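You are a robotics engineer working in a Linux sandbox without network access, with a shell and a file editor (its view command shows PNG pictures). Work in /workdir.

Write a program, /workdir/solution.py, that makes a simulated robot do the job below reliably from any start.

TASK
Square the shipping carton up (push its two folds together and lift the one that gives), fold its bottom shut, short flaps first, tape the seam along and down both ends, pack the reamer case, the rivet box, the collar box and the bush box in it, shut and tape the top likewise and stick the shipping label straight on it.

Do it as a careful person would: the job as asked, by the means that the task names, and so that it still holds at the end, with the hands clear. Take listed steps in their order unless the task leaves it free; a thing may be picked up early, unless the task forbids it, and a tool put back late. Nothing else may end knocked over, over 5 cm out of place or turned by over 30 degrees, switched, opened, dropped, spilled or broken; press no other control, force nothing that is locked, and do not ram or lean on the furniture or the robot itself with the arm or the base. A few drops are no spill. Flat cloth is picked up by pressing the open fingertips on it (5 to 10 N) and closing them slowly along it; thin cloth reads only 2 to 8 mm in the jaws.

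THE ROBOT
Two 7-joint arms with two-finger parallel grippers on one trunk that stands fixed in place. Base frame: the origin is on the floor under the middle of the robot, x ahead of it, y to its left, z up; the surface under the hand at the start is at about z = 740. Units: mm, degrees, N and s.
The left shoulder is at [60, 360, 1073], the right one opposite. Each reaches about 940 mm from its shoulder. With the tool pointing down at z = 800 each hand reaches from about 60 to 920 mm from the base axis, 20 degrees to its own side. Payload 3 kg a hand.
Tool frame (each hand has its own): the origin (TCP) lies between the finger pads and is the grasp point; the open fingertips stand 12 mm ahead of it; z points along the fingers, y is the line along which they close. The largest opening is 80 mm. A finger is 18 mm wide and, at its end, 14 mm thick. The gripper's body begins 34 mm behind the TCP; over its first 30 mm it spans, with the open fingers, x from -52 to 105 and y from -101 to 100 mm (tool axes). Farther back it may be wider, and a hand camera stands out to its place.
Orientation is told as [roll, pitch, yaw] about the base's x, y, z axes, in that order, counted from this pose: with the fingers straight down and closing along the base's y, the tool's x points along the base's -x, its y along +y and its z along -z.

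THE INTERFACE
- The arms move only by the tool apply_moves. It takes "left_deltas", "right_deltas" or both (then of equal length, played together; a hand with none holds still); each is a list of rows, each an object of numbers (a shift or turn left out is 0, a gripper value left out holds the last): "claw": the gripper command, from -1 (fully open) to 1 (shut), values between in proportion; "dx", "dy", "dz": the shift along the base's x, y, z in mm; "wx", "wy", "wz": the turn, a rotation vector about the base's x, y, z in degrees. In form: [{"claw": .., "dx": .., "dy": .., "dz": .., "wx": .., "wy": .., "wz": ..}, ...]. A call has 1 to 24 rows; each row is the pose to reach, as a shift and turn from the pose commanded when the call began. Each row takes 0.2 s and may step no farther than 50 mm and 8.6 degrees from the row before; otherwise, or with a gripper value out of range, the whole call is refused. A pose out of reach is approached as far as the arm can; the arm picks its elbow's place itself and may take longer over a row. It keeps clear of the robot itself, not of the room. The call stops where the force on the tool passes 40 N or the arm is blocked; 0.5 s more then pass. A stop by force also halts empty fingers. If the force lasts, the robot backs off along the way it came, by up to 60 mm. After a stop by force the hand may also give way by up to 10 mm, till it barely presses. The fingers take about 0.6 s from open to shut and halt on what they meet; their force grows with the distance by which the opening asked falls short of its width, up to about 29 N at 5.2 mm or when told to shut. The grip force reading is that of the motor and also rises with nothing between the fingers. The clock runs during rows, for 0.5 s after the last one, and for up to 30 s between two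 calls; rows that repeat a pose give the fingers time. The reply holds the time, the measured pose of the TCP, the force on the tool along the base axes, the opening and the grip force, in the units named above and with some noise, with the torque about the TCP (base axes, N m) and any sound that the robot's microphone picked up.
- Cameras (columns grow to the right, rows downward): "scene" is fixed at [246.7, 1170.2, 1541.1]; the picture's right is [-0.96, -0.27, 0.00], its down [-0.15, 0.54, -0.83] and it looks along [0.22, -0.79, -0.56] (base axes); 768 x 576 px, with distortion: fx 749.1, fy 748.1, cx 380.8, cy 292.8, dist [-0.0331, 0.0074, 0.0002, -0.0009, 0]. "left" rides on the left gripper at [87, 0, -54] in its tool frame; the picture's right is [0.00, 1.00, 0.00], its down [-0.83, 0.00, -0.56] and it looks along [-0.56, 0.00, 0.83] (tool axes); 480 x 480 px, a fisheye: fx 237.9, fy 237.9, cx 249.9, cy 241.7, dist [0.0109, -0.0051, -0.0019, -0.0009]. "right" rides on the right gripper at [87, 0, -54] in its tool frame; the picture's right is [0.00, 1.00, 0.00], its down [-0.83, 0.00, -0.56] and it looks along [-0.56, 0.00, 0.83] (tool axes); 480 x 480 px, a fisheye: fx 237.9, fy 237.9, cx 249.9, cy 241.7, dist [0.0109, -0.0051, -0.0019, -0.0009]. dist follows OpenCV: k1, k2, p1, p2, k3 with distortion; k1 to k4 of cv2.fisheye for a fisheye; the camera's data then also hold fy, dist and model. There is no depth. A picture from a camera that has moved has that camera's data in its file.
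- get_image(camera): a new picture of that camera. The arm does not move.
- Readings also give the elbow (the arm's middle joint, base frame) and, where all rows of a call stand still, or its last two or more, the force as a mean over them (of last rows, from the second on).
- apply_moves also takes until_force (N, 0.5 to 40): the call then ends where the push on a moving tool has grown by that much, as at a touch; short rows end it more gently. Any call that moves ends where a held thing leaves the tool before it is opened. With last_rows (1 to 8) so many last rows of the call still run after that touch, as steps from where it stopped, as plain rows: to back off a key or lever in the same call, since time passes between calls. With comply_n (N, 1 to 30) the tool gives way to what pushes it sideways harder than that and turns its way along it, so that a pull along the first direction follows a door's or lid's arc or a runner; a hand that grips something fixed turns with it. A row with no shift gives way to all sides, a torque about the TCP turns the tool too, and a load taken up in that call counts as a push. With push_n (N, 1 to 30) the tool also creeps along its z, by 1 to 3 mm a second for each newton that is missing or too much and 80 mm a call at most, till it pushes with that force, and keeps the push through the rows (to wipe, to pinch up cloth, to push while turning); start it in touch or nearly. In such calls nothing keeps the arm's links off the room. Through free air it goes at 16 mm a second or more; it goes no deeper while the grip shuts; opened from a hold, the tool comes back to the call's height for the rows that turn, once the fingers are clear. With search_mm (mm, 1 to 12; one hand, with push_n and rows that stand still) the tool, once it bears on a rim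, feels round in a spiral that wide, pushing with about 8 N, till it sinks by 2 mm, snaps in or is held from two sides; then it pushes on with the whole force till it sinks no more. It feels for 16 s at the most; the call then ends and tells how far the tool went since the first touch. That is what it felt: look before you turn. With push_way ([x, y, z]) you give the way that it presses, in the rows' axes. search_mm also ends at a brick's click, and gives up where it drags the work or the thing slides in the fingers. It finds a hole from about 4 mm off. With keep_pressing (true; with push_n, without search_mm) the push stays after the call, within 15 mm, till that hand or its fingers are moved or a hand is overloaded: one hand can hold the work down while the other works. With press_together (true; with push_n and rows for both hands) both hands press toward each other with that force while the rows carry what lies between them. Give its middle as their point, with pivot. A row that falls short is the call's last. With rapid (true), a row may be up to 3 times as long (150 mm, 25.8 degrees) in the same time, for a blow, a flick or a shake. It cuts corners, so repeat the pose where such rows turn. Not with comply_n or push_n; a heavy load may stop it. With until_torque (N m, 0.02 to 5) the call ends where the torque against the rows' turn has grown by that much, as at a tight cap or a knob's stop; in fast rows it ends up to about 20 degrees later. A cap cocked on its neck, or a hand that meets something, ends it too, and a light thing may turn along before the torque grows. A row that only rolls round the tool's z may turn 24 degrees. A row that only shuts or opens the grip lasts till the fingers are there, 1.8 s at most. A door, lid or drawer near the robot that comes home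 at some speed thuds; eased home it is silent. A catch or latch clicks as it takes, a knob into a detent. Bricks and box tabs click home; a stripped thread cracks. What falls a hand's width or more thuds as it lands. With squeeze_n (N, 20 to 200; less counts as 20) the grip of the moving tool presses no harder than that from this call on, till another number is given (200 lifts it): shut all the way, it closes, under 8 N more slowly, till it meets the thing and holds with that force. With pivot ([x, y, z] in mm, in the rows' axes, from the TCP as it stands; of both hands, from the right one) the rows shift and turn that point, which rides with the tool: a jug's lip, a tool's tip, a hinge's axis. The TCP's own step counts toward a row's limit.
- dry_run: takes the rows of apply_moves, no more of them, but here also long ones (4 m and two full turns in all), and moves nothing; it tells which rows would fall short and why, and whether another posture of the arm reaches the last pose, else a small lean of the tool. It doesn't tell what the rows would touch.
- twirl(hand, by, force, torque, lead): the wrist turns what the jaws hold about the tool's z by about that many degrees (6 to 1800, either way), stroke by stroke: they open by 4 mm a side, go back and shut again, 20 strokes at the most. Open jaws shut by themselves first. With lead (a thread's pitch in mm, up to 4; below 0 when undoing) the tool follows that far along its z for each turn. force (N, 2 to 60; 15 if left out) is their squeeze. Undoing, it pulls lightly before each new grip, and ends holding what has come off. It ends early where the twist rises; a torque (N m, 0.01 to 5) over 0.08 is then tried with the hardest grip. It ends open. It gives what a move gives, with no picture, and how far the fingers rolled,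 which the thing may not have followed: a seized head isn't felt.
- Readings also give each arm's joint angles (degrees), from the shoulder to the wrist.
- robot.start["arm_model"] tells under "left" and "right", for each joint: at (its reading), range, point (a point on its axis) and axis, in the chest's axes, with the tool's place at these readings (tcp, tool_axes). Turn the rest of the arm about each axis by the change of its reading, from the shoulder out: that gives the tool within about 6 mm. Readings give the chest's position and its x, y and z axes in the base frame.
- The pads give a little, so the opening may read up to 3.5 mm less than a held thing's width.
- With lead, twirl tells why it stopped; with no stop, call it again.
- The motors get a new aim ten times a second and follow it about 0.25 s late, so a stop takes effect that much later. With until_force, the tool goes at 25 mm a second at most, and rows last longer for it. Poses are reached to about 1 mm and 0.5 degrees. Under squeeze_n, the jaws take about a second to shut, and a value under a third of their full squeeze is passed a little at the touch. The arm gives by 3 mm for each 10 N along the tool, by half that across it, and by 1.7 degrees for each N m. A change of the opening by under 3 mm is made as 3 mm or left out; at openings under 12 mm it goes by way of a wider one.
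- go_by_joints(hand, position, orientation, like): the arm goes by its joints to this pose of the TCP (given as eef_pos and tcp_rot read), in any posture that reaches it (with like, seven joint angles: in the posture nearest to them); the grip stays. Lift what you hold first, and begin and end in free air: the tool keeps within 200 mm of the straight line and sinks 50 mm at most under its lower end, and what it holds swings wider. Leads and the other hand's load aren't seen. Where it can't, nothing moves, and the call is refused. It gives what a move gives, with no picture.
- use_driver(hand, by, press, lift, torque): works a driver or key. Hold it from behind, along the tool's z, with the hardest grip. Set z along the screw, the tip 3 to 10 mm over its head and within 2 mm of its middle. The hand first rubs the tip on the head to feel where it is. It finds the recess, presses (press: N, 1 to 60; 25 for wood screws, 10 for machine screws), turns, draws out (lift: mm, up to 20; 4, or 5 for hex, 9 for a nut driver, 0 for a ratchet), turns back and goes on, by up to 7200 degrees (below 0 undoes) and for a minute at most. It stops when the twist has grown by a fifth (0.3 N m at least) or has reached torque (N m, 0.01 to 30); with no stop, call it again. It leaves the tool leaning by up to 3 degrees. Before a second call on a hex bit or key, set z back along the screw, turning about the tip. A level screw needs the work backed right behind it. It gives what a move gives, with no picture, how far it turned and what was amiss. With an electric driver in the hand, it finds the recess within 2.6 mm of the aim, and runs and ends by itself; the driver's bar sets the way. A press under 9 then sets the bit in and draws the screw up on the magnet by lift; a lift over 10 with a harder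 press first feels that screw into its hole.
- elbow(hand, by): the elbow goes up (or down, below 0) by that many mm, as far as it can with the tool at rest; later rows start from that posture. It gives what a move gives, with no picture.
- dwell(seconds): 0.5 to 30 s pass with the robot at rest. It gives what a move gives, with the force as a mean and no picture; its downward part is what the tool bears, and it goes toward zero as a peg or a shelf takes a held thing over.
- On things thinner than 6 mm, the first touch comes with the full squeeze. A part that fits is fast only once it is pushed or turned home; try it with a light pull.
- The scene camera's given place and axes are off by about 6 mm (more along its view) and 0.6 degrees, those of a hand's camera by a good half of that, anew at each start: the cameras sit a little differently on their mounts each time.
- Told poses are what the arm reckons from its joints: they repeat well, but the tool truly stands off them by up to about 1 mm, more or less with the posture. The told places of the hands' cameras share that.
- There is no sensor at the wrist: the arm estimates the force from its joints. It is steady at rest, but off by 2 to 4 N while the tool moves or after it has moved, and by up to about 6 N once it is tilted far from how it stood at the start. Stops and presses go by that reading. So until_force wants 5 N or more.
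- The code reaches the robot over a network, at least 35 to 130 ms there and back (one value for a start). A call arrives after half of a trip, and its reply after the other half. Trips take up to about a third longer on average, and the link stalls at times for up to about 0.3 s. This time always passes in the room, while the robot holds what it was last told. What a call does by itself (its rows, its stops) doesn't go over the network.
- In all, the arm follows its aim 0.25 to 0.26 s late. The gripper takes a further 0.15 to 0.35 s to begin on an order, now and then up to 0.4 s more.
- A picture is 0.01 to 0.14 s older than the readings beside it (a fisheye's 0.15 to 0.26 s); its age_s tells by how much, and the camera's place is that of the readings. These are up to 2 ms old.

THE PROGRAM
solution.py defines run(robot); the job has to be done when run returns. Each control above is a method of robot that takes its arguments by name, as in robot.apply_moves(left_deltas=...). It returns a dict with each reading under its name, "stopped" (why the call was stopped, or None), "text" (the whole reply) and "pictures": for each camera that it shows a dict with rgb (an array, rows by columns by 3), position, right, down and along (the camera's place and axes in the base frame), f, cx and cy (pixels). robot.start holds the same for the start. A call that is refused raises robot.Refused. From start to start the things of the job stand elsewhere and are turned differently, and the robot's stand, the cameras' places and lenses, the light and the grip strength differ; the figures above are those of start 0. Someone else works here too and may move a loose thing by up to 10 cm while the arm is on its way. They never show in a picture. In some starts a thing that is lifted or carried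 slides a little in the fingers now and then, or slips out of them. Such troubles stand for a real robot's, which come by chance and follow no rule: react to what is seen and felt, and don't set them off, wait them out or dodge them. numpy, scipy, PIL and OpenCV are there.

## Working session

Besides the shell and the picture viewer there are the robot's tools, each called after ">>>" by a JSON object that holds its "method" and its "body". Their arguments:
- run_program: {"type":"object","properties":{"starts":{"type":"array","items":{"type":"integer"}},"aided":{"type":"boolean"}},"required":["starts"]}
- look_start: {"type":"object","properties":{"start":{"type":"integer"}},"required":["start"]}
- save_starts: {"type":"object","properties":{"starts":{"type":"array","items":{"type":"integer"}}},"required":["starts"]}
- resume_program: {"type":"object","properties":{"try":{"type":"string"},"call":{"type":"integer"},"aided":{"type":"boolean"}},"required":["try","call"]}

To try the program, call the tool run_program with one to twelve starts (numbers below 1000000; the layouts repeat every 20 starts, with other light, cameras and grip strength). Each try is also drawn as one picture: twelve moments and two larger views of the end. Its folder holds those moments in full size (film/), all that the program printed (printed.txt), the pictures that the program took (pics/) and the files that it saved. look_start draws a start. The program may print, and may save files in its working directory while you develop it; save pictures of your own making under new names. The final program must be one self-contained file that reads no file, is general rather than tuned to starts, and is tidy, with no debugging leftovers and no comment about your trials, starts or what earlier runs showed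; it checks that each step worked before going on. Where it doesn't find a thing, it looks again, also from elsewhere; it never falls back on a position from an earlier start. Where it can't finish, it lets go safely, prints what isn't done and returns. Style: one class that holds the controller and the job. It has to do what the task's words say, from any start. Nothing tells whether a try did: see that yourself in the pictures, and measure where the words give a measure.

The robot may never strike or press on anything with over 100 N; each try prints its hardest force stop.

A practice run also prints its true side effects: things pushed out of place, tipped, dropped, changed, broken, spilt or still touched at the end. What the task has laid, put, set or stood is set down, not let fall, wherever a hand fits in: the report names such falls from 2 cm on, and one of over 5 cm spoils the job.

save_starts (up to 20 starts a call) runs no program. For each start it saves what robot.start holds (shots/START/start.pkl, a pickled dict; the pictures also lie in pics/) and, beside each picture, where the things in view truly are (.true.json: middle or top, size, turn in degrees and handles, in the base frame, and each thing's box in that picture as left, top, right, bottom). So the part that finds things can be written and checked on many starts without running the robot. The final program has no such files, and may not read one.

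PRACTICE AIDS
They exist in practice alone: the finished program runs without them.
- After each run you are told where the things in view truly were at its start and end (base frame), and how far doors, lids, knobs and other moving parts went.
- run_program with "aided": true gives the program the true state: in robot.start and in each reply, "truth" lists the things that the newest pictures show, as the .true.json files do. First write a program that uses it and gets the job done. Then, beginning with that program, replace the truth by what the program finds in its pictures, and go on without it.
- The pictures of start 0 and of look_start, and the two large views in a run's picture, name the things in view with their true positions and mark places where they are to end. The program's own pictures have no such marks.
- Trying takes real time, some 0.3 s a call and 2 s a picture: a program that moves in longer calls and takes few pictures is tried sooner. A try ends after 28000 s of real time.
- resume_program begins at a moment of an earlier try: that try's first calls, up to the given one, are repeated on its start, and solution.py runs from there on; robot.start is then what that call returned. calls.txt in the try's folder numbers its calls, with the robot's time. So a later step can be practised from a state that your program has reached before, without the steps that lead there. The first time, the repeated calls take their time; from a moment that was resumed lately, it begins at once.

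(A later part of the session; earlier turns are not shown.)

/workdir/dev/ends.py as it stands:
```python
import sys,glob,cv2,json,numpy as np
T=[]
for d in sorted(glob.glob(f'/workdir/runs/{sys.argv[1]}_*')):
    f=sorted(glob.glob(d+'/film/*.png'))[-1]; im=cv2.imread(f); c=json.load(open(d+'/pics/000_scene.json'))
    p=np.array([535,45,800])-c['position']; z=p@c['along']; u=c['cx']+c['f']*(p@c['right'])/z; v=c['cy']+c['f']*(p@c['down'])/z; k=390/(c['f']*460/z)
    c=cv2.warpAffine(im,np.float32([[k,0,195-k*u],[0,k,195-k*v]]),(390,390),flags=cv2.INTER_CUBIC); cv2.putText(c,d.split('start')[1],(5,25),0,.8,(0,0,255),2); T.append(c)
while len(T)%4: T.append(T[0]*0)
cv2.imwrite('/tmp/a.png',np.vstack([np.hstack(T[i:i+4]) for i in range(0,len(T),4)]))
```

>>> {"method": "run_program", "body": {"starts": [300,301,302,303,304,305,306,307,308,309]}}

```text
start 300: the program ran to its end; ended at 910 s after 429 calls; force stops 0; side effects: none; picture: runs/101_start300/film.png
truly, at the start (base frame, mm): shipping carton middle [502.0, 198.0, 742.0], turned -80.0 degrees; reamer case middle [762.0, 32.0, 752.0], turned -178.0 degrees; shipping carton inside top [459.0, 190.0, 818.0], turned -80.0 degrees; rivet box middle [483.0, 490.0, 758.0], turned 35.0 degrees; collar box middle [728.0, 250.0, 758.0], turned 88.0 degrees; bush box middle [656.0, 422.0, 757.0], turned 131.0 degrees; shipping label middle [786.0, -208.0, 815.0], turned -75.0 degrees; shipping carton left wall middle [497.0, 227.0, 748.0], turned to 2.0 degrees (shut 90.0, open 0.0); shipping carton left bottom flap middle [413.0, 212.0, 748.0], turned to 0.0 degrees (shut 90.0, open 0.0); shipping carton left top flap middle [581.0, 242.0, 748.0], turned to 0.0 degrees (shut 90.0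, open 0.0); green tray middle [492.0, 753.0, 757.0], turned -90.0 degrees; shipping carton front bottom flap middle [415.0, 182.0, 742.0], turned to 0.0 degrees (shut 90.0, open 0.0); shipping carton front top flap middle [590.0, 214.0, 742.0], turned to 0.0 degrees (shut 90.0, open 0.0); red tape gun middle [553.0, -261.0, 769.0], turned 18.0 degrees
truly, at the end (base frame, mm): shipping carton middle [515.0, 226.0, 792.0], turned 7.0 degrees; shipping label middle [520.0, 186.0, 845.0], turned -82.0 degrees; red tape gun middle [550.0, -261.0, 769.0], turned 18.0 degrees; shipping carton front top flap middle [519.0, 188.0, 843.0], turned to 90.1 degrees (shut 90.0, open 0.0); shipping carton back top flap middle [529.0, 111.0, 843.0], turned to 89.8 degrees (shut 90.0, open 0.0); shipping carton back wall middle [534.0, 73.0, 792.0], turned to 90.2 degrees (shut 90.0, open 0.0); shipping carton left top flap middle [456.0, 141.0, 839.0], turned to 89.8 degrees (shut 90.0, open 0.0); green tray middle [492.0, 753.0, 757.0], turned -90.0 degrees; shipping carton right top flap middle [592.0, 158.0, 839.0], turned to 89.8 degrees (shut 90.0, open 0.0); shipping carton left wall middle [418.0, 136.0, 792.0], turned to 89.8 degrees (shut 90.0, open 0.0); label feeder middle [811.0, -201.0, 777.0], turned -75.0 degrees; shipping carton right wall middle [630.0, 162.0, 792.0], turned to 89.8 degrees (shut 90.0, open 0.0)
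truly, parts that move: shipping carton left wall turns from 90 (shut) to 0 (open) degrees: 2 at the start, 2 to 134.9 on the way, 89.8 at the end; shipping carton left bottom flap turns from 90 (shut) to 0 (open) degrees: 0 at the start, 0 to 100.1 on the way, 89.7 at the end; shipping carton left top flap turns from 90 (shut) to 0 (open) degrees: 0 at the start, -0.2 to 101.6 on the way, 89.8 at the end; shipping carton front bottom flap turns from 90 (shut) to 0 (open) degrees: 0 at the start, -89.8 to 90.3 on the way, 90 at the end; shipping carton front top flap turns from 90 (shut) to 0 (open) degrees: 0 at the start, -88.9 to 90.3 on the way, 90.1 at the end; shipping carton back wall turns from 90 (shut) to 0 (open) degrees: 178 at the start, 45.1 to 178 on the way, 90.2 at the end; shipping carton back top flap turns from 90 (shut) to 0 (open) degrees: 0 at the start, -88.3 to 90.3 on the way, 89.8 at the end; shipping carton back bottom flap turns from 90 (shut) to 0 (open) degrees: 0 at the start, -89.9 to 90.3 on the way, 90 at the end
Trouble: stopped in row 1 (left hand): the held thing left the tool
Trouble: the fingers missed the collar box
The carton is packed, taped and labelled.

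start 301: the program ran to its end; ended at 1078 s after 501 calls; force stops 0; side effects: none; picture: runs/101_start301/film.png
truly, at the start (base frame, mm): shipping carton middle [405.0, 57.0, 742.0], turned -107.0 degrees; reamer case middle [430.0, 303.0, 752.0], turned 146.0 degrees; shipping carton inside top [362.0, 70.0, 818.0], turned -107.0 degrees; rivet box middle [280.0, 281.0, 758.0], turned -52.0 degrees; collar box middle [592.0, 346.0, 758.0], turned 5.0 degrees; bush box middle [379.0, 450.0, 757.0], turned -23.0 degrees; shipping label middle [756.0, -206.0, 815.0], turned -83.0 degrees; leaflet middle [771.0, 102.0, 873.0], turned -97.0 degrees; shipping carton left top flap middle [495.0, 61.0, 748.0], turned to 0.0 degrees (shut 90.0, open 0.0); shipping carton front top flap middle [490.0, 31.0, 742.0], turned to 0.0 degrees (shut 90.0, open 0.0); shipping carton back top flap middle [446.0, -113.0, 751.0], turned to 0.0 degrees (shut 90.0, open 0.0); red tape gun middle [515.0, -232.0, 769.0], turned 7.0 degrees; shipping carton left wall middle [413.0, 85.0, 748.0], turned to 2.0 degrees (shut 90.0, open 0.0); label feeder middle [781.0, -202.0, 777.0], turned -83.0 degrees; shipping carton back wall middle [361.0, -87.0, 751.0], turned to 178.0 degrees (shut 90.0, open 0.0); shipping carton left bottom flap middle [332.0, 110.0, 748.0], turned to 0.0 degrees (shut 90.0, open 0.0)
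truly, at the end (base frame, mm): shipping carton middle [478.0, 239.0, 792.0], turned 8.0 degrees; shipping label middle [484.0, 199.0, 845.0], turned -80.0 degrees; red tape gun middle [511.0, -231.0, 769.0], turned 8.0 degrees; shipping carton front top flap middle [483.0, 201.0, 843.0], turned to 90.1 degrees (shut 90.0, open 0.0); shipping carton back top flap middle [498.0, 126.0, 843.0], turned to 89.8 degrees (shut 90.0, open 0.0); shipping carton back wall middle [504.0, 88.0, 792.0], turned to 91.6 degrees (shut 90.0, open 0.0); shipping carton right top flap middle [559.0, 172.0, 839.0], turned to 89.8 degrees (shut 90.0, open 0.0); shipping carton left top flap middle [423.0, 155.0, 839.0], turned to 89.8 degrees (shut 90.0, open 0.0); red tray middle [547.0, 750.0, 757.0], turned -90.0 degrees; label feeder middle [781.0, -202.0, 777.0], turned -83.0 degrees; green tray middle [342.0, 753.0, 757.0], turned -90.0 degrees; shipping carton left wall middle [385.0, 148.0, 792.0], turned to 88.4 degrees (shut 90.0, open 0.0); shipping carton right wall middle [597.0, 179.0, 792.0], turned to 88.4 degrees (shut 90.0, open 0.0)
truly, parts that move: shipping carton left top flap turns from 90 (shut) to 0 (open) degrees: 0 at the start, -0.8 to 101.3 on the way, 89.8 at the end; shipping carton front top flap turns from 90 (shut) to 0 (open) degrees: 0 at the start, -89 to 90.3 on the way, 90.1 at the end; shipping carton back top flap turns from 90 (shut) to 0 (open) degrees: 0 at the start, -88.5 to 90.3 on the way, 89.8 at the end; shipping carton left wall turns from 90 (shut) to 0 (open) degrees: 2 at the start, 2 to 135 on the way, 88.4 at the end; shipping carton back wall turns from 90 (shut) to 0 (open) degrees: 178 at the start, 45 to 178 on the way, 91.6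 at the end; shipping carton left bottom flap turns from 90 (shut) to 0 (open) degrees: 0 at the start, 0 to 102.3 on the way, 89.7 at the end; shipping carton front bottom flap turns from 90 (shut) to 0 (open) degrees: 0 at the start, -89.4 to 90.3 on the way, 90 at the end; shipping carton back bottom flap turns from 90 (shut) to 0 (open) degrees: 0 at the start, -89.5 to 90.3 on the way, 90 at the end
Trouble: stopped in row 24 (left hand): the held thing left the tool
Trouble: stopped in row 3 (left hand): the held thing left the tool
Trouble: the fingers missed the rivet box
The carton is packed, taped and labelled.

start 302: the program ran to its end; ended at 906 s after 415 calls; force stops 0; side effects: none; picture: runs/101_start302/film.png
truly, at the start (base frame, mm): shipping carton middle [438.0, -53.0, 742.0], turned -66.0 degrees; reamer case middle [593.0, 319.0, 752.0], turned -127.0 degrees; shipping carton inside top [397.0, -71.0, 818.0], turned -66.0 degrees; rivet box middle [438.0, 159.0, 758.0], turned 101.0 degrees; collar box middle [526.0, 186.0, 758.0], turned -107.0 degrees; bush box middle [456.0, 360.0, 757.0], turned -80.0 degrees; shipping label middle [730.0, -368.0, 815.0], turned -97.0 degrees; shipping carton back top flap middle [580.0, -153.0, 751.0], turned to 0.0 degrees (shut 90.0, open 0.0); shipping carton right top flap middle [589.0, -182.0, 744.0], turned to -0.0 degrees (shut 90.0, open 0.0); shipping carton back wall middle [499.0, -190.0, 751.0], turned to 178.0 degrees (shut 90.0, open 0.0); shipping carton right wall middle [512.0, -217.0, 744.0], turned to 2.0 degrees (shut 90.0, open 0.0); label feeder middle [756.0, -371.0, 777.0], turned -97.0 degrees; shipping carton right bottom flap middle [434.0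, -252.0, 744.0], turned to -0.0 degrees (shut 90.0, open 0.0); shipping carton back bottom flap middle [418.0, -226.0, 751.0], turned to 0.0 degrees (shut 90.0, open 0.0); red tape gun middle [511.0, -447.0, 769.0], turned 14.0 degrees; shipping carton front top flap middle [519.0, -16.0, 742.0], turned to 0.0 degrees (shut 90.0, open 0.0)
truly, at the end (base frame, mm): shipping carton middle [562.0, 90.0, 792.0], turned -2.0 degrees; shipping label middle [565.0, 52.0, 845.0], turned -91.0 degrees; red tape gun middle [510.0, -447.0, 769.0], turned 15.0 degrees; shipping carton front top flap middle [561.0, 52.0, 843.0], turned to 90.0 degrees (shut 90.0, open 0.0); shipping carton back top flap middle [565.0, -25.0, 843.0], turned to 89.7 degrees (shut 90.0, open 0.0); shipping carton back wall middle [564.0, -64.0, 792.0], turned to 92.5 degrees (shut 90.0, open 0.0); label feeder middle [756.0, -371.0, 777.0], turned -97.0 degrees; shipping carton left top flap middle [495.0, 17.0, 839.0], turned to 89.7 degrees (shut 90.0, open 0.0); green tray middle [442.0, 603.0, 757.0], turned -90.0 degrees; shipping carton left wall middle [456.0, 16.0, 792.0], turned to 87.5 degrees (shut 90.0, open 0.0); shipping carton right top flap middle [632.0, 10.0, 839.0], turned to 89.7 degrees (shut 90.0, open 0.0); red tray middle [647.0, 600.0, 757.0], turned -90.0 degrees
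truly, parts that move: shipping carton back top flap turns from 90 (shut) to 0 (open) degrees: 0 at the start, -89 to 90.1 on the way, 89.7 at the end; shipping carton right top flap turns from 90 (shut) to 0 (open) degrees: -0 at the start, -1.5 to 99.3 on the way, 89.7 at the end; shipping carton back wall turns from 90 (shut) to 0 (open) degrees: 178 at the start, 45 to 178 on the way, 92.5 at the end; shipping carton right wall turns from 90 (shut) to 0 (open) degrees: 2 at the start, 2 to 135 on the way, 87.5 at the end; shipping carton right bottom flap turns from 90 (shut) to 0 (open) degrees: -0 at the start, -0 to 102.6 on the way, 89.7 at the end; shipping carton back bottom flap turns from 90 (shut) to 0 (open) degrees: 0 at the start, -89.9 to 90.3 on the way, 90 at the end; shipping carton front top flap turns from 90 (shut) to 0 (open) degrees: 0 at the start, -89.2 to 90.1 on the way, 90 at the end; shipping carton left top flap turns from 90 (shut) to 0 (open) degrees: 0 at the start, 0 to 99.9 on the way, 89.7 at the end
Trouble: stopped in row 3 (left hand): the held thing left the tool
The carton is packed, taped and labelled.

start 303: the program ran to its end; ended at 843 s after 392 calls; force stops 0; side effects: none; picture: runs/101_start303/film.png
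truly, at the start (base frame, mm): shipping carton middle [402.0, 20.0, 742.0], turned -90.0 degrees; reamer case middle [592.0, 120.0, 752.0], turned 67.0 degrees; shipping carton inside top [357.0, 20.0, 818.0], turned -90.0 degrees; rivet box middle [389.0, 286.0, 758.0], turned -100.0 degrees; collar box middle [243.0, 345.0, 758.0], turned -82.0 degrees; bush box middle [592.0, 274.0, 757.0], turned 96.0 degrees; shipping label middle [627.0, -335.0, 815.0], turned -90.0 degrees; shipping carton back top flap middle [491.0, -130.0, 751.0], turned to 0.0 degrees (shut 90.0, open 0.0); shipping carton right top flap middle [487.0, -160.0, 744.0], turned to -0.0 degrees (shut 90.0, open 0.0); shipping carton back wall middle [402.0, -130.0, 751.0], turned to 178.0 degrees (shut 90.0, open 0.0); shipping carton right wall middle [402.0, -160.0, 744.0], turned to 2.0 degrees (shut 90.0, open 0.0); shipping carton front top flap middle [491.0, 20.0, 742.0], turned to 0.0 degrees (shut 90.0, open 0.0); shipping carton left top flap middle [487.0, 50.0, 748.0], turned to 0.0 degrees (shut 90.0, open 0.0); leaflet middle [781.0, 15.0, 873.0], turned -90.0 degrees; shipping carton left wall middle [402.0, 50.0, 748.0], turned to 2.0 degrees (shut 90.0, open 0.0); shipping carton back bottom flap middle [313.0, -130.0, 751.0], turned to 0.0 degrees (shut 90.0, open 0.0)
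truly, at the end (base frame, mm): shipping carton middle [528.0, 117.0, 792.0], turned 0.0 degrees; shipping label middle [532.0, 77.0, 845.0], turned -89.0 degrees; red tape gun middle [408.0, -426.0, 769.0], turned 0.0 degrees; label feeder middle [653.0, -335.0, 777.0], turned -90.0 degrees; shipping carton back top flap middle [535.0, 1.0, 843.0], turned to 89.8 degrees (shut 90.0, open 0.0); shipping carton front top flap middle [528.0, 78.0, 843.0], turned to 90.1 degrees (shut 90.0, open 0.0); shipping carton back wall middle [535.0, -37.0, 792.0], turned to 92.5 degrees (shut 90.0, open 0.0); shipping carton left top flap middle [463.0, 41.0, 839.0], turned to 89.7 degrees (shut 90.0, open 0.0); red tray middle [547.0, 650.0, 757.0], turned -90.0 degrees; shipping carton right top flap middle [600.0, 39.0, 839.0], turned to 89.7 degrees (shut 90.0, open 0.0); shipping carton left wall middle [425.0, 39.0, 792.0], turned to 87.5 degrees (shut 90.0, open 0.0); green tray middle [342.0, 653.0, 757.0], turned -90.0 degrees
truly, parts that move: shipping carton back top flap turns from 90 (shut) to 0 (open) degrees: 0 at the start, -88.5 to 90.1 on the way, 89.8 at the end; shipping carton right top flap turns from 90 (shut) to 0 (open) degrees: -0 at the start, -0 to 95.7 on the way, 89.7 at the end; shipping carton back wall turns from 90 (shut) to 0 (open) degrees: 178 at the start, 45.2 to 178 on the way, 92.5 at the end; shipping carton right wall turns from 90 (shut) to 0 (open) degrees: 2 at the start, 2 to 134.8 on the way, 87.5 at the end; shipping carton front top flap turns from 90 (shut) to 0 (open) degrees: 0 at the start, -89.2 to 90.2 on the way, 90.1 at the end; shipping carton left top flap turns from 90 (shut) to 0 (open) degrees: 0 at the start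, -0.7 to 100.5 on the way, 89.7 at the end; shipping carton left wall turns from 90 (shut) to 0 (open) degrees: 2 at the start, 2 to 134.8 on the way, 87.5 at the end; shipping carton back bottom flap turns from 90 (shut) to 0 (open) degrees: 0 at the start, -89.7 to 90.3 on the way, 90 at the end
The carton is packed, taped and labelled.

start 304: the program ran to its end; ended at 879 s after 406 calls; force stops 0; side effects: none; picture: runs/101_start304/film.png
truly, at the start (base frame, mm): shipping carton middle [429.0, -42.0, 742.0], turned -76.0 degrees; reamer case middle [604.0, 289.0, 752.0], turned -170.0 degrees; shipping carton inside top [386.0, -53.0, 818.0], turned -76.0 degrees; rivet box middle [383.0, 137.0, 758.0], turned 111.0 degrees; collar box middle [507.0, 164.0, 758.0], turned -145.0 degrees; bush box middle [408.0, 261.0, 757.0], turned 104.0 degrees; shipping label middle [696.0, -331.0, 815.0], turned -95.0 degrees; shipping carton back top flap middle [552.0, -165.0, 751.0], turned to 0.0 degrees (shut 90.0, open 0.0); label feeder middle [721.0, -333.0, 777.0], turned -95.0 degrees; shipping carton back wall middle [466.0, -187.0, 751.0], turned to 178.0 degrees (shut 90.0, open 0.0); shipping carton back bottom flap middle [380.0, -209.0, 751.0], turned to 0.0 degrees (shut 90.0, open 0.0); red tape gun middle [517.0, -523.0, 769.0], turned -8.0 degrees; shipping carton front top flap middle [515.0, -20.0, 742.0], turned to 0.0 degrees (shut 90.0, open 0.0); shipping carton left top flap middle [504.0, 8.0, 748.0], turned to 0.0 degrees (shut 90.0, open 0.0); leaflet middle [799.0, -10.0, 873.0], turned -91.0 degrees; shipping carton left wall middle [422.0, -13.0, 748.0], turned to 2.0 degrees (shut 90.0, open 0.0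)
truly, at the end (base frame, mm): shipping carton middle [538.0, 127.0, 792.0], turned 0.0 degrees; shipping label middle [539.0, 87.0, 845.0], turned -89.0 degrees; shipping carton front top flap middle [537.0, 89.0, 843.0], turned to 90.0 degrees (shut 90.0, open 0.0); label feeder middle [722.0, -333.0, 777.0], turned -95.0 degrees; red tape gun middle [513.0, -523.0, 769.0], turned -8.0 degrees; shipping carton back top flap middle [540.0, 12.0, 843.0], turned to 89.6 degrees (shut 90.0, open 0.0); shipping carton back wall middle [540.0, -26.0, 792.0], turned to 91.3 degrees (shut 90.0, open 0.0); shipping carton left top flap middle [470.0, 52.0, 839.0], turned to 89.7 degrees (shut 90.0, open 0.0); red tray middle [647.0, 600.0, 757.0], turned -90.0 degrees; shipping carton right top flap middle [607.0, 49.0, 839.0], turned to 89.7 degrees (shut 90.0, open 0.0); shipping carton left wall middle [432.0, 51.0, 792.0], turned to 88.7 degrees (shut 90.0, open 0.0); shipping carton front bottom flap middle [537.0, 89.0, 742.0], turned to 90.0 degrees (shut 90.0, open 0.0)
truly, parts that move: shipping carton back top flap turns from 90 (shut) to 0 (open) degrees: 0 at the start, -88.5 to 90.1 on the way, 89.6 at the end; shipping carton back wall turns from 90 (shut) to 0 (open) degrees: 178 at the start, 45 to 178 on the way, 91.3 at the end; shipping carton back bottom flap turns from 90 (shut) to 0 (open) degrees: 0 at the start, -89.6 to 90.3 on the way, 90 at the end; shipping carton front top flap turns from 90 (shut) to 0 (open) degrees: 0 at the start, -88.6 to 90.1 on the way, 90 at the end; shipping carton left top flap turns from 90 (shut) to 0 (open) degrees: 0 at the start, -0.1 to 101.2 on the way, 89.7 at the end; shipping carton left wall turns from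 90 (shut) to 0 (open) degrees: 2 at the start, 2 to 135 on the way, 88.7 at the end; shipping carton front bottom flap turns from 90 (shut) to 0 (open) degrees: 0 at the start, -89.9 to 90.3 on the way, 90 at the end; shipping carton left bottom flap turns from 90 (shut) to 0 (open) degrees: 0 at the start, 0 to 101.2 on the way, 89.7 at the end
The carton is packed, taped and labelled.

start 305: the program ran to its end; ended at 866 s after 389 calls; force stops 0; side effects: none; picture: runs/101_start305/film.png
truly, at the start (base frame, mm): shipping carton middle [549.0, -183.0, 742.0], turned -81.0 degrees; reamer case middle [434.0, 62.0, 752.0], turned 56.0 degrees; shipping carton inside top [505.0, -189.0, 818.0], turned -81.0 degrees; rivet box middle [572.0, -14.0, 758.0], turned 167.0 degrees; collar box middle [620.0, 143.0, 758.0], turned 136.0 degrees; bush box middle [455.0, 328.0, 757.0], turned 78.0 degrees; shipping label middle [818.0, -415.0, 815.0], turned -89.0 degrees; shipping carton back wall middle [572.0, -331.0, 751.0], turned to 178.0 degrees (shut 90.0, open 0.0); shipping carton back bottom flap middle [484.0, -344.0, 751.0], turned to 0.0 degrees (shut 90.0, open 0.0); shipping carton right wall middle [577.0, -361.0, 744.0], turned to 2.0 degrees (shut 90.0, open 0.0); shipping carton right bottom flap middle [493.0, -373.0, 744.0], turned to -0.0 degrees (shut 90.0, open 0.0); shipping carton back top flap middle [660.0, -317.0, 751.0], turned to 0.0 degrees (shut 90.0, open 0.0); shipping carton left wall middle [545.0, -153.0, 748.0], turned to 2.0 degrees (shut 90.0, open 0.0); shipping carton front bottom flap middle [462.0, -196.0, 742.0], turned to 0.0 degrees (shut 90.0, open 0.0); shipping carton left bottom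 flap middle [461.0, -166.0, 748.0], turned to 0.0 degrees (shut 90.0, open 0.0); shipping carton right top flap middle [661.0, -348.0, 744.0], turned to -0.0 degrees (shut 90.0, open 0.0)
truly, at the end (base frame, mm): shipping carton middle [557.0, 81.0, 792.0], turned -1.0 degrees; shipping label middle [560.0, 40.0, 845.0], turned -90.0 degrees; red tape gun middle [574.0, -497.0, 769.0], turned -14.0 degrees; shipping carton front top flap middle [556.0, 43.0, 843.0], turned to 90.0 degrees (shut 90.0, open 0.0); green tray middle [492.0, 553.0, 757.0], turned -90.0 degrees; shipping carton back top flap middle [561.0, -34.0, 843.0], turned to 89.7 degrees (shut 90.0, open 0.0); shipping carton back wall middle [561.0, -72.0, 792.0], turned to 92.5 degrees (shut 90.0, open 0.0); shipping carton left top flap middle [490.0, 7.0, 839.0], turned to 89.7 degrees (shut 90.0, open 0.0); shipping carton left wall middle [452.0, 6.0, 792.0], turned to 87.5 degrees (shut 90.0, open 0.0); shipping carton right top flap middle [627.0, 2.0, 839.0], turned to 89.7 degrees (shut 90.0, open 0.0); red tray middle [697.0, 550.0, 757.0], turned -90.0 degrees
truly, parts that move: shipping carton back wall turns from 90 (shut) to 0 (open) degrees: 178 at the start, 45 to 178 on the way, 92.5 at the end; shipping carton back bottom flap turns from 90 (shut) to 0 (open) degrees: 0 at the start, -90.3 to 90.3 on the way, 90 at the end; shipping carton right wall turns from 90 (shut) to 0 (open) degrees: 2 at the start, 2 to 135 on the way, 87.5 at the end; shipping carton right bottom flap turns from 90 (shut) to 0 (open) degrees: -0 at the start, -0 to 102.5 on the way, 89.7 at the end; shipping carton back top flap turns from 90 (shut) to 0 (open) degrees: 0 at the start, -88.5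 to 90.1 on the way, 89.7 at the end; shipping carton left wall turns from 90 (shut) to 0 (open) degrees: 2 at the start, 2 to 135 on the way, 87.5 at the end; shipping carton front bottom flap turns from 90 (shut) to 0 (open) degrees: 0 at the start, -90.2 to 90.3 on the way, 90 at the end; shipping carton left bottom flap turns from 90 (shut) to 0 (open) degrees: 0 at the start, 0 to 101.8 on the way, 89.7 at the end
The carton is packed, taped and labelled.

start 306: the program ran to its end; ended at 987 s after 467 calls; force stops 0; side effects: none; picture: runs/101_start306/film.png
truly, at the start (base frame, mm): shipping carton middle [427.0, -86.0, 742.0], turned -88.0 degrees; reamer case middle [657.0, 74.0, 752.0], turned 139.0 degrees; shipping carton inside top [382.0, -88.0, 818.0], turned -88.0 degrees; rivet box middle [408.0, 181.0, 758.0], turned 128.0 degrees; collar box middle [636.0, 186.0, 758.0], turned 132.0 degrees; bush box middle [507.0, 168.0, 757.0], turned -17.0 degrees; shipping label middle [677.0, -385.0, 815.0], turned -90.0 degrees; shipping carton back wall middle [432.0, -236.0, 751.0], turned to 178.0 degrees (shut 90.0, open 0.0); shipping carton back top flap middle [521.0, -233.0, 751.0], turned to 0.0 degrees (shut 90.0, open 0.0); shipping carton back bottom flap middle [344.0, -239.0, 751.0], turned to 0.0 degrees (shut 90.0, open 0.0); shipping carton front top flap middle [516.0, -83.0, 742.0], turned to 0.0 degrees (shut 90.0, open 0.0); shipping carton left top flap middle [511.0, -53.0, 748.0], turned to 0.0 degrees (shut 90.0, open 0.0); shipping carton left wall middle [426.0, -56.0, 748.0], turned to 2.0 degrees (shut 90.0, open 0.0); shipping carton front bottom flap middle [338.0, -90.0, 742.0], turned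 to 0.0 degrees (shut 90.0, open 0.0); shipping carton left bottom flap middle [341.0, -59.0, 748.0], turned to 0.0 degrees (shut 90.0, open 0.0); red tray middle [597.0, 600.0, 757.0], turned -90.0 degrees
truly, at the end (base frame, mm): shipping carton middle [561.0, 81.0, 792.0], turned -2.0 degrees; shipping label middle [562.0, 38.0, 845.0], turned -90.0 degrees; red tape gun middle [458.0, -475.0, 769.0], turned 0.0 degrees; label feeder middle [703.0, -385.0, 777.0], turned -90.0 degrees; shipping carton front top flap middle [560.0, 43.0, 843.0], turned to 90.0 degrees (shut 90.0, open 0.0); shipping carton back top flap middle [564.0, -35.0, 843.0], turned to 89.6 degrees (shut 90.0, open 0.0); shipping carton back wall middle [562.0, -73.0, 792.0], turned to 92.3 degrees (shut 90.0, open 0.0); shipping carton left top flap middle [493.0, 7.0, 839.0], turned to 89.7 degrees (shut 90.0, open 0.0); red tray middle [597.0, 600.0, 757.0], turned -90.0 degrees; shipping carton left wall middle [455.0, 7.0, 792.0], turned to 87.7 degrees (shut 90.0, open 0.0); shipping carton right top flap middle [630.0, 1.0, 839.0], turned to 89.7 degrees (shut 90.0, open 0.0); shipping carton front bottom flap middle [560.0, 43.0, 742.0], turned to 90.0 degrees (shut 90.0, open 0.0)
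truly, parts that move: shipping carton back wall turns from 90 (shut) to 0 (open) degrees: 178 at the start, 45.1 to 178 on the way, 92.3 at the end; shipping carton back top flap turns from 90 (shut) to 0 (open) degrees: 0 at the start, -89.2 to 90.1 on the way, 89.6 at the end; shipping carton back bottom flap turns from 90 (shut) to 0 (open) degrees: 0 at the start, -90.2 to 90.3 on the way, 90 at the end; shipping carton front top flap turns from 90 (shut) to 0 (open) degrees: 0 at the start, -88.7 to 90.1 on the way, 90 at the end; shipping carton left top flap turns from 90 (shut) to 0 (open) degrees: 0 at the start, 0 to 100.5 on the way, 89.7 at the end; shipping carton left wall turns from 90 (shut) to 0 (open) degrees: 2 at the start, 2 to 134.9 on the way, 87.7 at the end; shipping carton front bottom flap turns from 90 (shut) to 0 (open) degrees: 0 at the start, -90.4 to 90.3 on the way, 90 at the end; shipping carton left bottom flap turns from 90 (shut) to 0 (open) degrees: 0 at the start, 0 to 102 on the way, 89.7 at the end
Trouble: stopped in row 5 (left hand): the held thing left the tool
Trouble: stopped in row 3 (left hand): the held thing left the tool
The carton is packed, taped and labelled.

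start 307: the program ran to its end; ended at 1001 s after 471 calls; force stops 0; side effects: none; picture: runs/101_start307/film.png
truly, at the start (base frame, mm): shipping carton middle [502.0, -80.0, 742.0], turned -90.0 degrees; reamer case middle [702.0, -23.0, 752.0], turned 146.0 degrees; shipping carton inside top [457.0, -80.0, 818.0], turned -90.0 degrees; rivet box middle [405.0, 109.0, 758.0], turned -73.0 degrees; collar box middle [447.0, 309.0, 758.0], turned 67.0 degrees; bush box middle [603.0, 248.0, 757.0], turned -77.0 degrees; shipping label middle [727.0, -435.0, 815.0], turned -90.0 degrees; shipping carton back top flap middle [591.0, -230.0, 751.0], turned to 0.0 degrees (shut 90.0, open 0.0); shipping carton right top flap middle [587.0, -260.0, 744.0], turned to -0.0 degrees (shut 90.0, open 0.0); shipping carton back wall middle [502.0, -230.0, 751.0], turned to 178.0 degrees (shut 90.0, open 0.0); shipping carton right wall middle [502.0, -260.0, 744.0], turned to 2.0 degrees (shut 90.0, open 0.0); shipping carton front top flap middle [591.0, -80.0, 742.0], turned to 0.0 degrees (shut 90.0, open 0.0); shipping carton left top flap middle [587.0, -50.0, 748.0], turned to 0.0 degrees (shut 90.0, open 0.0); shipping carton back bottom flap middle [413.0, -230.0, 751.0], turned to 0.0 degrees (shut 90.0, open 0.0); shipping carton right bottom flap middle [417.0, -260.0, 744.0], turned to -0.0 degrees (shut 90.0, open 0.0); shipping carton left wall middle [502.0, -50.0, 748.0], turned to 2.0 degrees (shut 90.0, open 0.0)
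truly, at the end (base frame, mm): shipping carton middle [558.0, 79.0, 792.0], turned -2.0 degrees; shipping label middle [564.0, 37.0, 845.0], turned -91.0 degrees; red tape gun middle [505.0, -524.0, 769.0], turned 0.0 degrees; shipping carton front top flap middle [557.0, 41.0, 843.0], turned to 90.0 degrees (shut 90.0, open 0.0); green tray middle [442.0, 553.0, 757.0], turned -90.0 degrees; shipping carton back top flap middle [562.0, -37.0, 843.0], turned to 89.7 degrees (shut 90.0, open 0.0); shipping carton back wall middle [560.0, -75.0, 792.0], turned to 92.5 degrees (shut 90.0, open 0.0); shipping carton left top flap middle [491.0, 5.0, 839.0], turned to 89.7 degrees (shut 90.0, open 0.0); label feeder middle [753.0, -435.0, 777.0], turned -90.0 degrees; red tray middle [647.0, 550.0, 757.0], turned -90.0 degrees; shipping carton left wall middle [453.0, 5.0, 792.0], turned to 87.5 degrees (shut 90.0, open 0.0); shipping carton right top flap middle [628.0, -1.0, 839.0], turned to 89.7 degrees (shut 90.0, open 0.0)
truly, parts that move: shipping carton back top flap turns from 90 (shut) to 0 (open) degrees: 0 at the start, -88.9 to 90.1 on the way, 89.7 at the end; shipping carton right top flap turns from 90 (shut) to 0 (open) degrees: -0 at the start, -0 to 97.7 on the way, 89.7 at the end; shipping carton back wall turns from 90 (shut) to 0 (open) degrees: 178 at the start, 45.1 to 178 on the way, 92.5 at the end; shipping carton right wall turns from 90 (shut) to 0 (open) degrees: 2 at the start, 2 to 134.9 on the way, 87.5 at the end; shipping carton front top flap turns from 90 (shut) to 0 (open) degrees: 0 at the start, -88.8 to 90.1 on the way, 90 at the end; shipping carton left top flap turns from 90 (shut) to 0 (open) degrees: 0 at the start, -1.5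 to 100.6 on the way, 89.7 at the end; shipping carton back bottom flap turns from 90 (shut) to 0 (open) degrees: 0 at the start, -90.8 to 90.3 on the way, 90 at the end; shipping carton right bottom flap turns from 90 (shut) to 0 (open) degrees: -0 at the start, -0 to 103.7 on the way, 89.7 at the end
Trouble: stopped in row 4 (right hand): the held thing left the tool
Trouble: stopped in row 4 (left hand): the held thing left the tool
Trouble: stopped in row 15 (left hand): the held thing left the tool
The carton is packed, taped and labelled.

start 308: the program ran to its end; ended at 854 s after 395 calls; force stops 0; side effects: none; picture: runs/101_start308/film.png
truly, at the start (base frame, mm): shipping carton middle [409.0, -21.0, 742.0], turned -1.0 degrees; reamer case middle [549.0, 213.0, 752.0], turned 46.0 degrees; shipping carton inside top [408.0, -66.0, 818.0], turned -1.0 degrees; rivet box middle [367.0, 171.0, 758.0], turned 75.0 degrees; collar box middle [485.0, 438.0, 758.0], turned -164.0 degrees; bush box middle [439.0, 277.0, 757.0], turned -52.0 degrees; shipping label middle [677.0, -275.0, 815.0], turned -101.0 degrees; shipping carton back bottom flap middle [556.0, -113.0, 751.0], turned to 0.0 degrees (shut 90.0, open 0.0); shipping carton right bottom flap middle [587.0, -110.0, 744.0], turned to -0.0 degrees (shut 90.0, open 0.0); shipping carton back top flap middle [561.0, 64.0, 751.0], turned to 0.0 degrees (shut 90.0, open 0.0); label feeder middle [702.0, -280.0, 777.0], turned -101.0 degrees; shipping carton right top flap middle [591.0, 60.0, 744.0], turned to -0.0 degrees (shut 90.0, open 0.0); leaflet middle [780.0, 52.0, 873.0], turned -88.0 degrees; shipping carton back wall middle [558.0, -25.0, 751.0],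 turned to 178.0 degrees (shut 90.0, open 0.0); shipping carton front bottom flap middle [407.0, -110.0, 742.0], turned to 0.0 degrees (shut 90.0, open 0.0); shipping carton left bottom flap middle [377.0, -105.0, 748.0], turned to 0.0 degrees (shut 90.0, open 0.0)
truly, at the end (base frame, mm): shipping carton middle [510.0, 193.0, 792.0], turned 5.0 degrees; shipping label middle [515.0, 154.0, 845.0], turned -84.0 degrees; red tape gun middle [437.0, -385.0, 769.0], turned 13.0 degrees; label feeder middle [702.0, -280.0, 777.0], turned -101.0 degrees; shipping carton front top flap middle [514.0, 155.0, 843.0], turned to 90.2 degrees (shut 90.0, open 0.0); shipping carton back top flap middle [524.0, 79.0, 843.0], turned to 89.9 degrees (shut 90.0, open 0.0); shipping carton back wall middle [528.0, 41.0, 792.0], turned to 91.3 degrees (shut 90.0, open 0.0); red tray middle [547.0, 700.0, 757.0], turned -90.0 degrees; shipping carton left top flap middle [451.0, 111.0, 839.0], turned to 89.9 degrees (shut 90.0, open 0.0); shipping carton right top flap middle [588.0, 123.0, 839.0], turned to 89.9 degrees (shut 90.0, open 0.0); green tray middle [342.0, 703.0, 757.0], turned -90.0 degrees; shipping carton left wall middle [413.0, 107.0, 792.0], turned to 88.7 degrees (shut 90.0, open 0.0); shipping carton right wall middle [626.0, 127.0, 792.0], turned to 88.7 degrees (shut 90.0, open 0.0)
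truly, parts that move: shipping carton back bottom flap turns from 90 (shut) to 0 (open) degrees: 0 at the start, -89.3 to 90.3 on the way, 90 at the end; shipping carton right bottom flap turns from 90 (shut) to 0 (open) degrees: -0 at the start, -0.1 to 104 on the way, 89.7 at the end; shipping carton back top flap turns from 90 (shut) to 0 (open) degrees: 0 at the start, -88.6 to 90.3 on the way, 89.9 at the end; shipping carton right top flap turns from 90 (shut) to 0 (open) degrees: -0 at the start, -0 to 96.9 on the way, 89.9 at the end; shipping carton back wall turns from 90 (shut) to 0 (open) degrees: 178 at the start, 45.3 to 178 on the way, 91.3 at the end; shipping carton front bottom flap turns from 90 (shut) to 0 (open) degrees: 0 at the start, -90.3 to 90.3 on the way, 90 at the end; shipping carton left bottom flap turns from 90 (shut) to 0 (open) degrees: 0 at the start, 0 to 102.4 on the way, 89.7 at the end; shipping carton front top flap turns from 90 (shut) to 0 (open) degrees: 0 at the start, -89.3 to 90.3 on the way, 90.2 at the end
The carton is packed, taped and labelled.

start 309: the program ran to its end; ended at 879 s after 396 calls; force stops 0; side effects: none; picture: runs/101_start309/film.png
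truly, at the start (base frame, mm): shipping carton middle [475.0, -37.0, 742.0], turned -83.0 degrees; reamer case middle [626.0, 129.0, 752.0], turned -179.0 degrees; shipping carton inside top [431.0, -42.0, 818.0], turned -83.0 degrees; rivet box middle [529.0, 349.0, 758.0], turned 178.0 degrees; collar box middle [534.0, 244.0, 758.0], turned -62.0 degrees; bush box middle [415.0, 234.0, 757.0], turned 104.0 degrees; shipping label middle [795.0, -364.0, 815.0], turned -70.0 degrees; shipping carton back top flap middle [581.0, -175.0, 751.0], turned to 0.0 degrees (shut 90.0, open 0.0); shipping carton back wall middle [493.0, -186.0, 751.0], turned to 178.0 degrees (shut 90.0, open 0.0); shipping carton back bottom flap middle [405.0, -196.0, 751.0], turned to 0.0 degrees (shut 90.0, open 0.0); shipping carton front top flap middle [563.0, -26.0, 742.0], turned to 0.0 degrees (shut 90.0, open 0.0); shipping carton left top flap middle [556.0, 3.0, 748.0], turned to 0.0 degrees (shut 90.0, open 0.0); shipping carton left wall middle [472.0, -7.0, 748.0], turned to 2.0 degrees (shut 90.0, open 0.0); shipping carton front bottom flap middle [387.0, -47.0, 742.0], turned to 0.0 degrees (shut 90.0, open 0.0); shipping carton left bottom flap middle [387.0, -17.0, 748.0], turned to 0.0 degrees (shut 90.0, open 0.0); red tape gun middle [502.0, -456.0, 769.0], turned -20.0 degrees
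truly, at the end (base frame, mm): shipping carton middle [557.0, 80.0, 792.0], turned -2.0 degrees; shipping label middle [558.0, 41.0, 845.0], turned -92.0 degrees; red tape gun middle [501.0, -453.0, 769.0], turned -19.0 degrees; shipping carton front top flap middle [556.0, 42.0, 843.0], turned to 90.0 degrees (shut 90.0, open 0.0); shipping carton back top flap middle [559.0, -35.0, 843.0], turned to 89.7 degrees (shut 90.0, open 0.0); shipping carton back wall middle [558.0, -73.0, 792.0], turned to 92.0 degrees (shut 90.0, open 0.0); shipping carton left top flap middle [489.0, 7.0, 839.0], turned to 89.7 degrees (shut 90.0, open 0.0); green tray middle [442.0, 603.0, 757.0], turned -90.0 degrees; shipping carton left wall middle [451.0, 7.0, 792.0], turned to 88.0 degrees (shut 90.0, open 0.0); shipping carton right top flap middle [626.0, 0.0, 839.0], turned to 89.7 degrees (shut 90.0, open 0.0); red tray middle [647.0, 600.0, 757.0], turned -90.0 degrees; label feeder middle [819.0, -355.0, 777.0], turned -70.0 degrees
truly, parts that move: shipping carton back top flap turns from 90 (shut) to 0 (open) degrees: 0 at the start, -88.2 to 90.1 on the way, 89.7 at the end; shipping carton back wall turns from 90 (shut) to 0 (open) degrees: 178 at the start, 45.4 to 178 on the way, 92 at the end; shipping carton back bottom flap turns from 90 (shut) to 0 (open) degrees: 0 at the start, -89.7 to 90.1 on the way, 90 at the end; shipping carton front top flap turns from 90 (shut) to 0 (open) degrees: 0 at the start, -87.4 to 90.1 on the way, 90 at the end; shipping carton left top flap turns from 90 (shut) to 0 (open) degrees: 0 at the start, 0 to 99.7 on the way, 89.7 at the end; shipping carton left wall turns from 90 (shut) to 0 (open) degrees: 2 at the start, 2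 to 134.6 on the way, 88 at the end; shipping carton front bottom flap turns from 90 (shut) to 0 (open) degrees: 0 at the start, -89.1 to 90.2 on the way, 90 at the end; shipping carton left bottom flap turns from 90 (shut) to 0 (open) degrees: 0 at the start, 0 to 101.5 on the way, 89.7 at the end
Trouble: stopped in row 19 (left hand): the held thing left the tool
The carton is packed, taped and labelled.
```

```bash
cd /workdir; cmp solution.py final_101.py && echo same; python3 dev/ends.py 101; ls runs | tail -15
```

```text
same
100_start277
100_start278
100_start279
100_start281
100_start282
101_start300
101_start301
101_start302
101_start303
101_start304
101_start305
101_start306
101_start307
101_start308
101_start309
```

View /tmp/a.png

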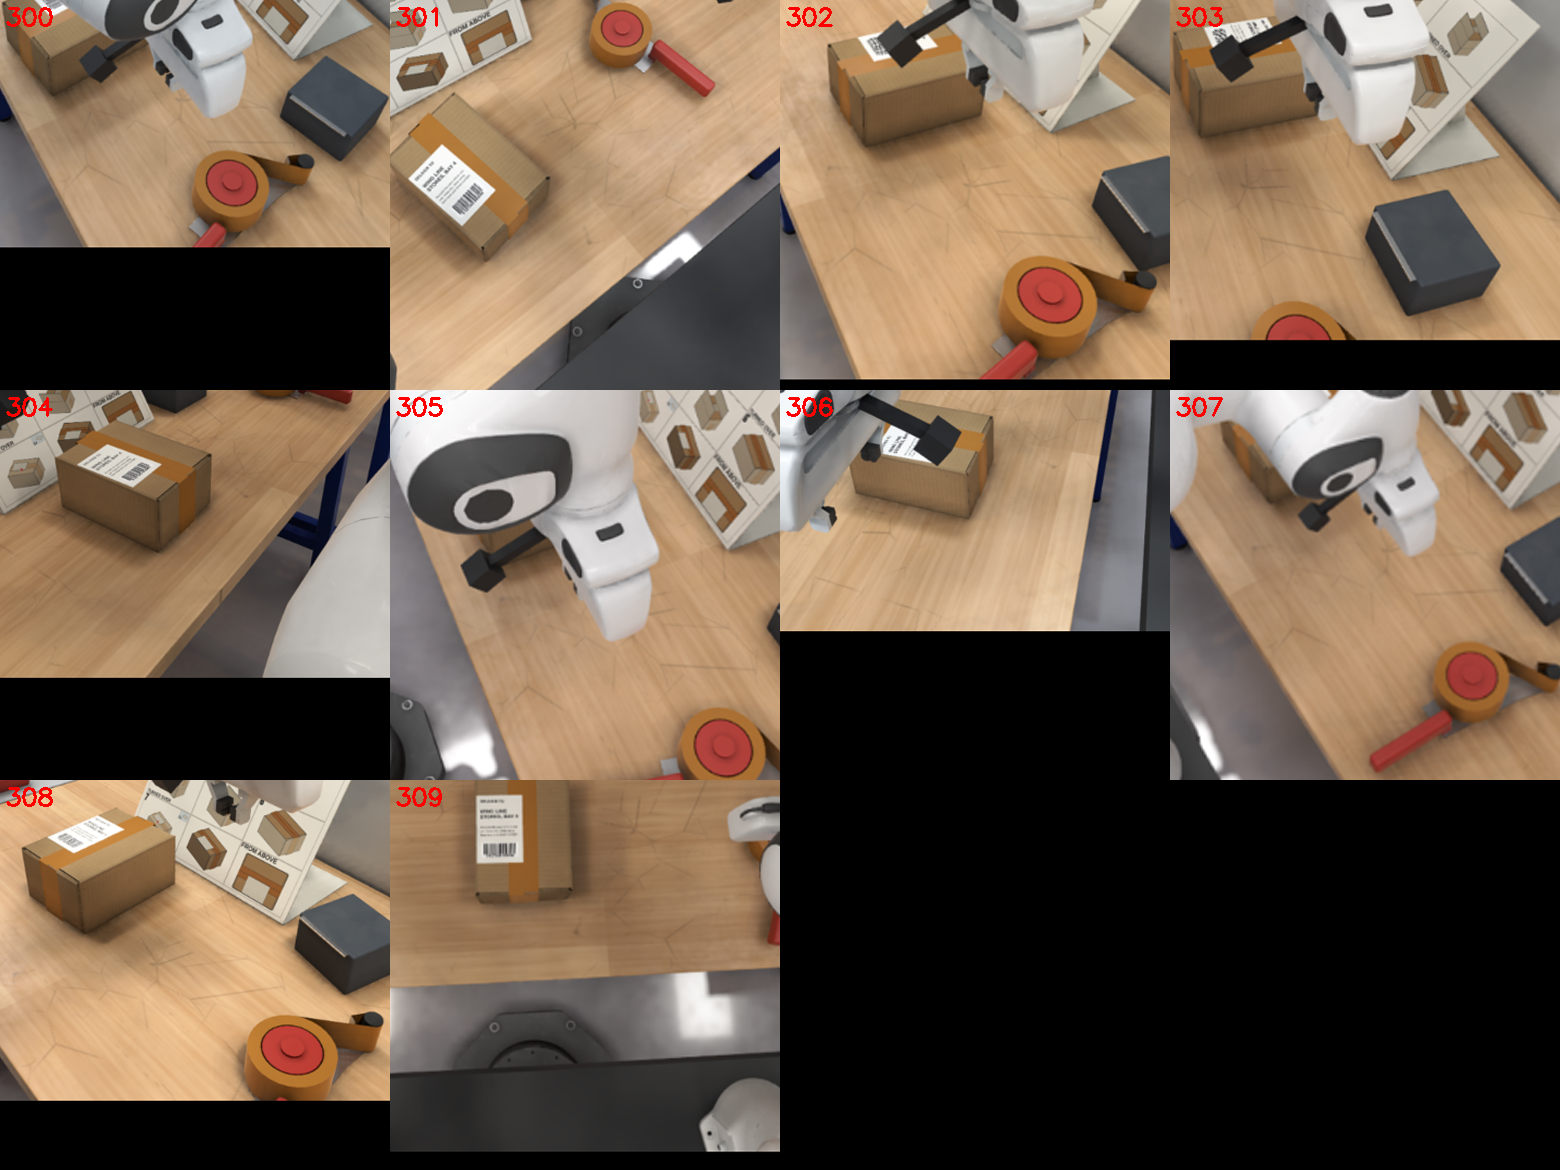

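```bash
cd /workdir; cat dev/ends.py; ls runs/101_start300; cat runs/101_start300/printed.txt; cat runs/101_start301/printed.txt
```

```text
import sys,glob,cv2,json,numpy as np
T=[]
for d in sorted(glob.glob(f'/workdir/runs/{sys.argv[1]}_*')):
    f=sorted(glob.glob(d+'/film/*.png'))[-1]; im=cv2.imread(f); c=json.load(open(d+'/pics/000_scene.json'))
    p=np.array([535,45,800])-c['position']; z=p@c['along']; u=c['cx']+c['f']*(p@c['right'])/z; v=c['cy']+c['f']*(p@c['down'])/z; k=390/(c['f']*460/z)
    c=cv2.warpAffine(im,np.float32([[k,0,195-k*u],[0,k,195-k*v]]),(390,390),flags=cv2.INTER_CUBIC); cv2.putText(c,d.split('start')[1],(5,25),0,.8,(0,0,255),2); T.append(c)
while len(T)%4: T.append(T[0]*0)
cv2.imwrite('/tmp/a.png',np.vstack([np.hstack(T[i:i+4]) for i in range(0,len(T),4)]))
calls.txt
film
film.png
pics
printed.txt
solution.py
Trouble: stopped in row 1 (left hand): the held thing left the tool
Trouble: the fingers missed the collar box
The carton is packed, taped and labelled.
Trouble: stopped in row 24 (left hand): the held thing left the tool
Trouble: stopped in row 3 (left hand): the held thing left the tool
Trouble: the fingers missed the rivet box
The carton is packed, taped and labelled.
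```

```bash
cd /workdir; python3 -c "
import cv2
im=cv2.imread('runs/101_start300/film.png'); print(im.shape)
"; ls runs/101_start300/film; ls runs/101_start300/pics | tail -12
```

```text
(1000, 1280, 3)
00_0s.png
01_42s.png
02_65s.png
03_104s.png
04_155s.png
05_214s.png
06_299s.png
07_372s.png
08_514s.png
09_720s.png
10_804s.png
11_910s.png
428_right.json
428_right.png
432_right.json
432_right.png
442_right.json
442_right.png
446_right.json
446_right.png
457_right.json
457_right.png
479_left.json
479_left.png
```

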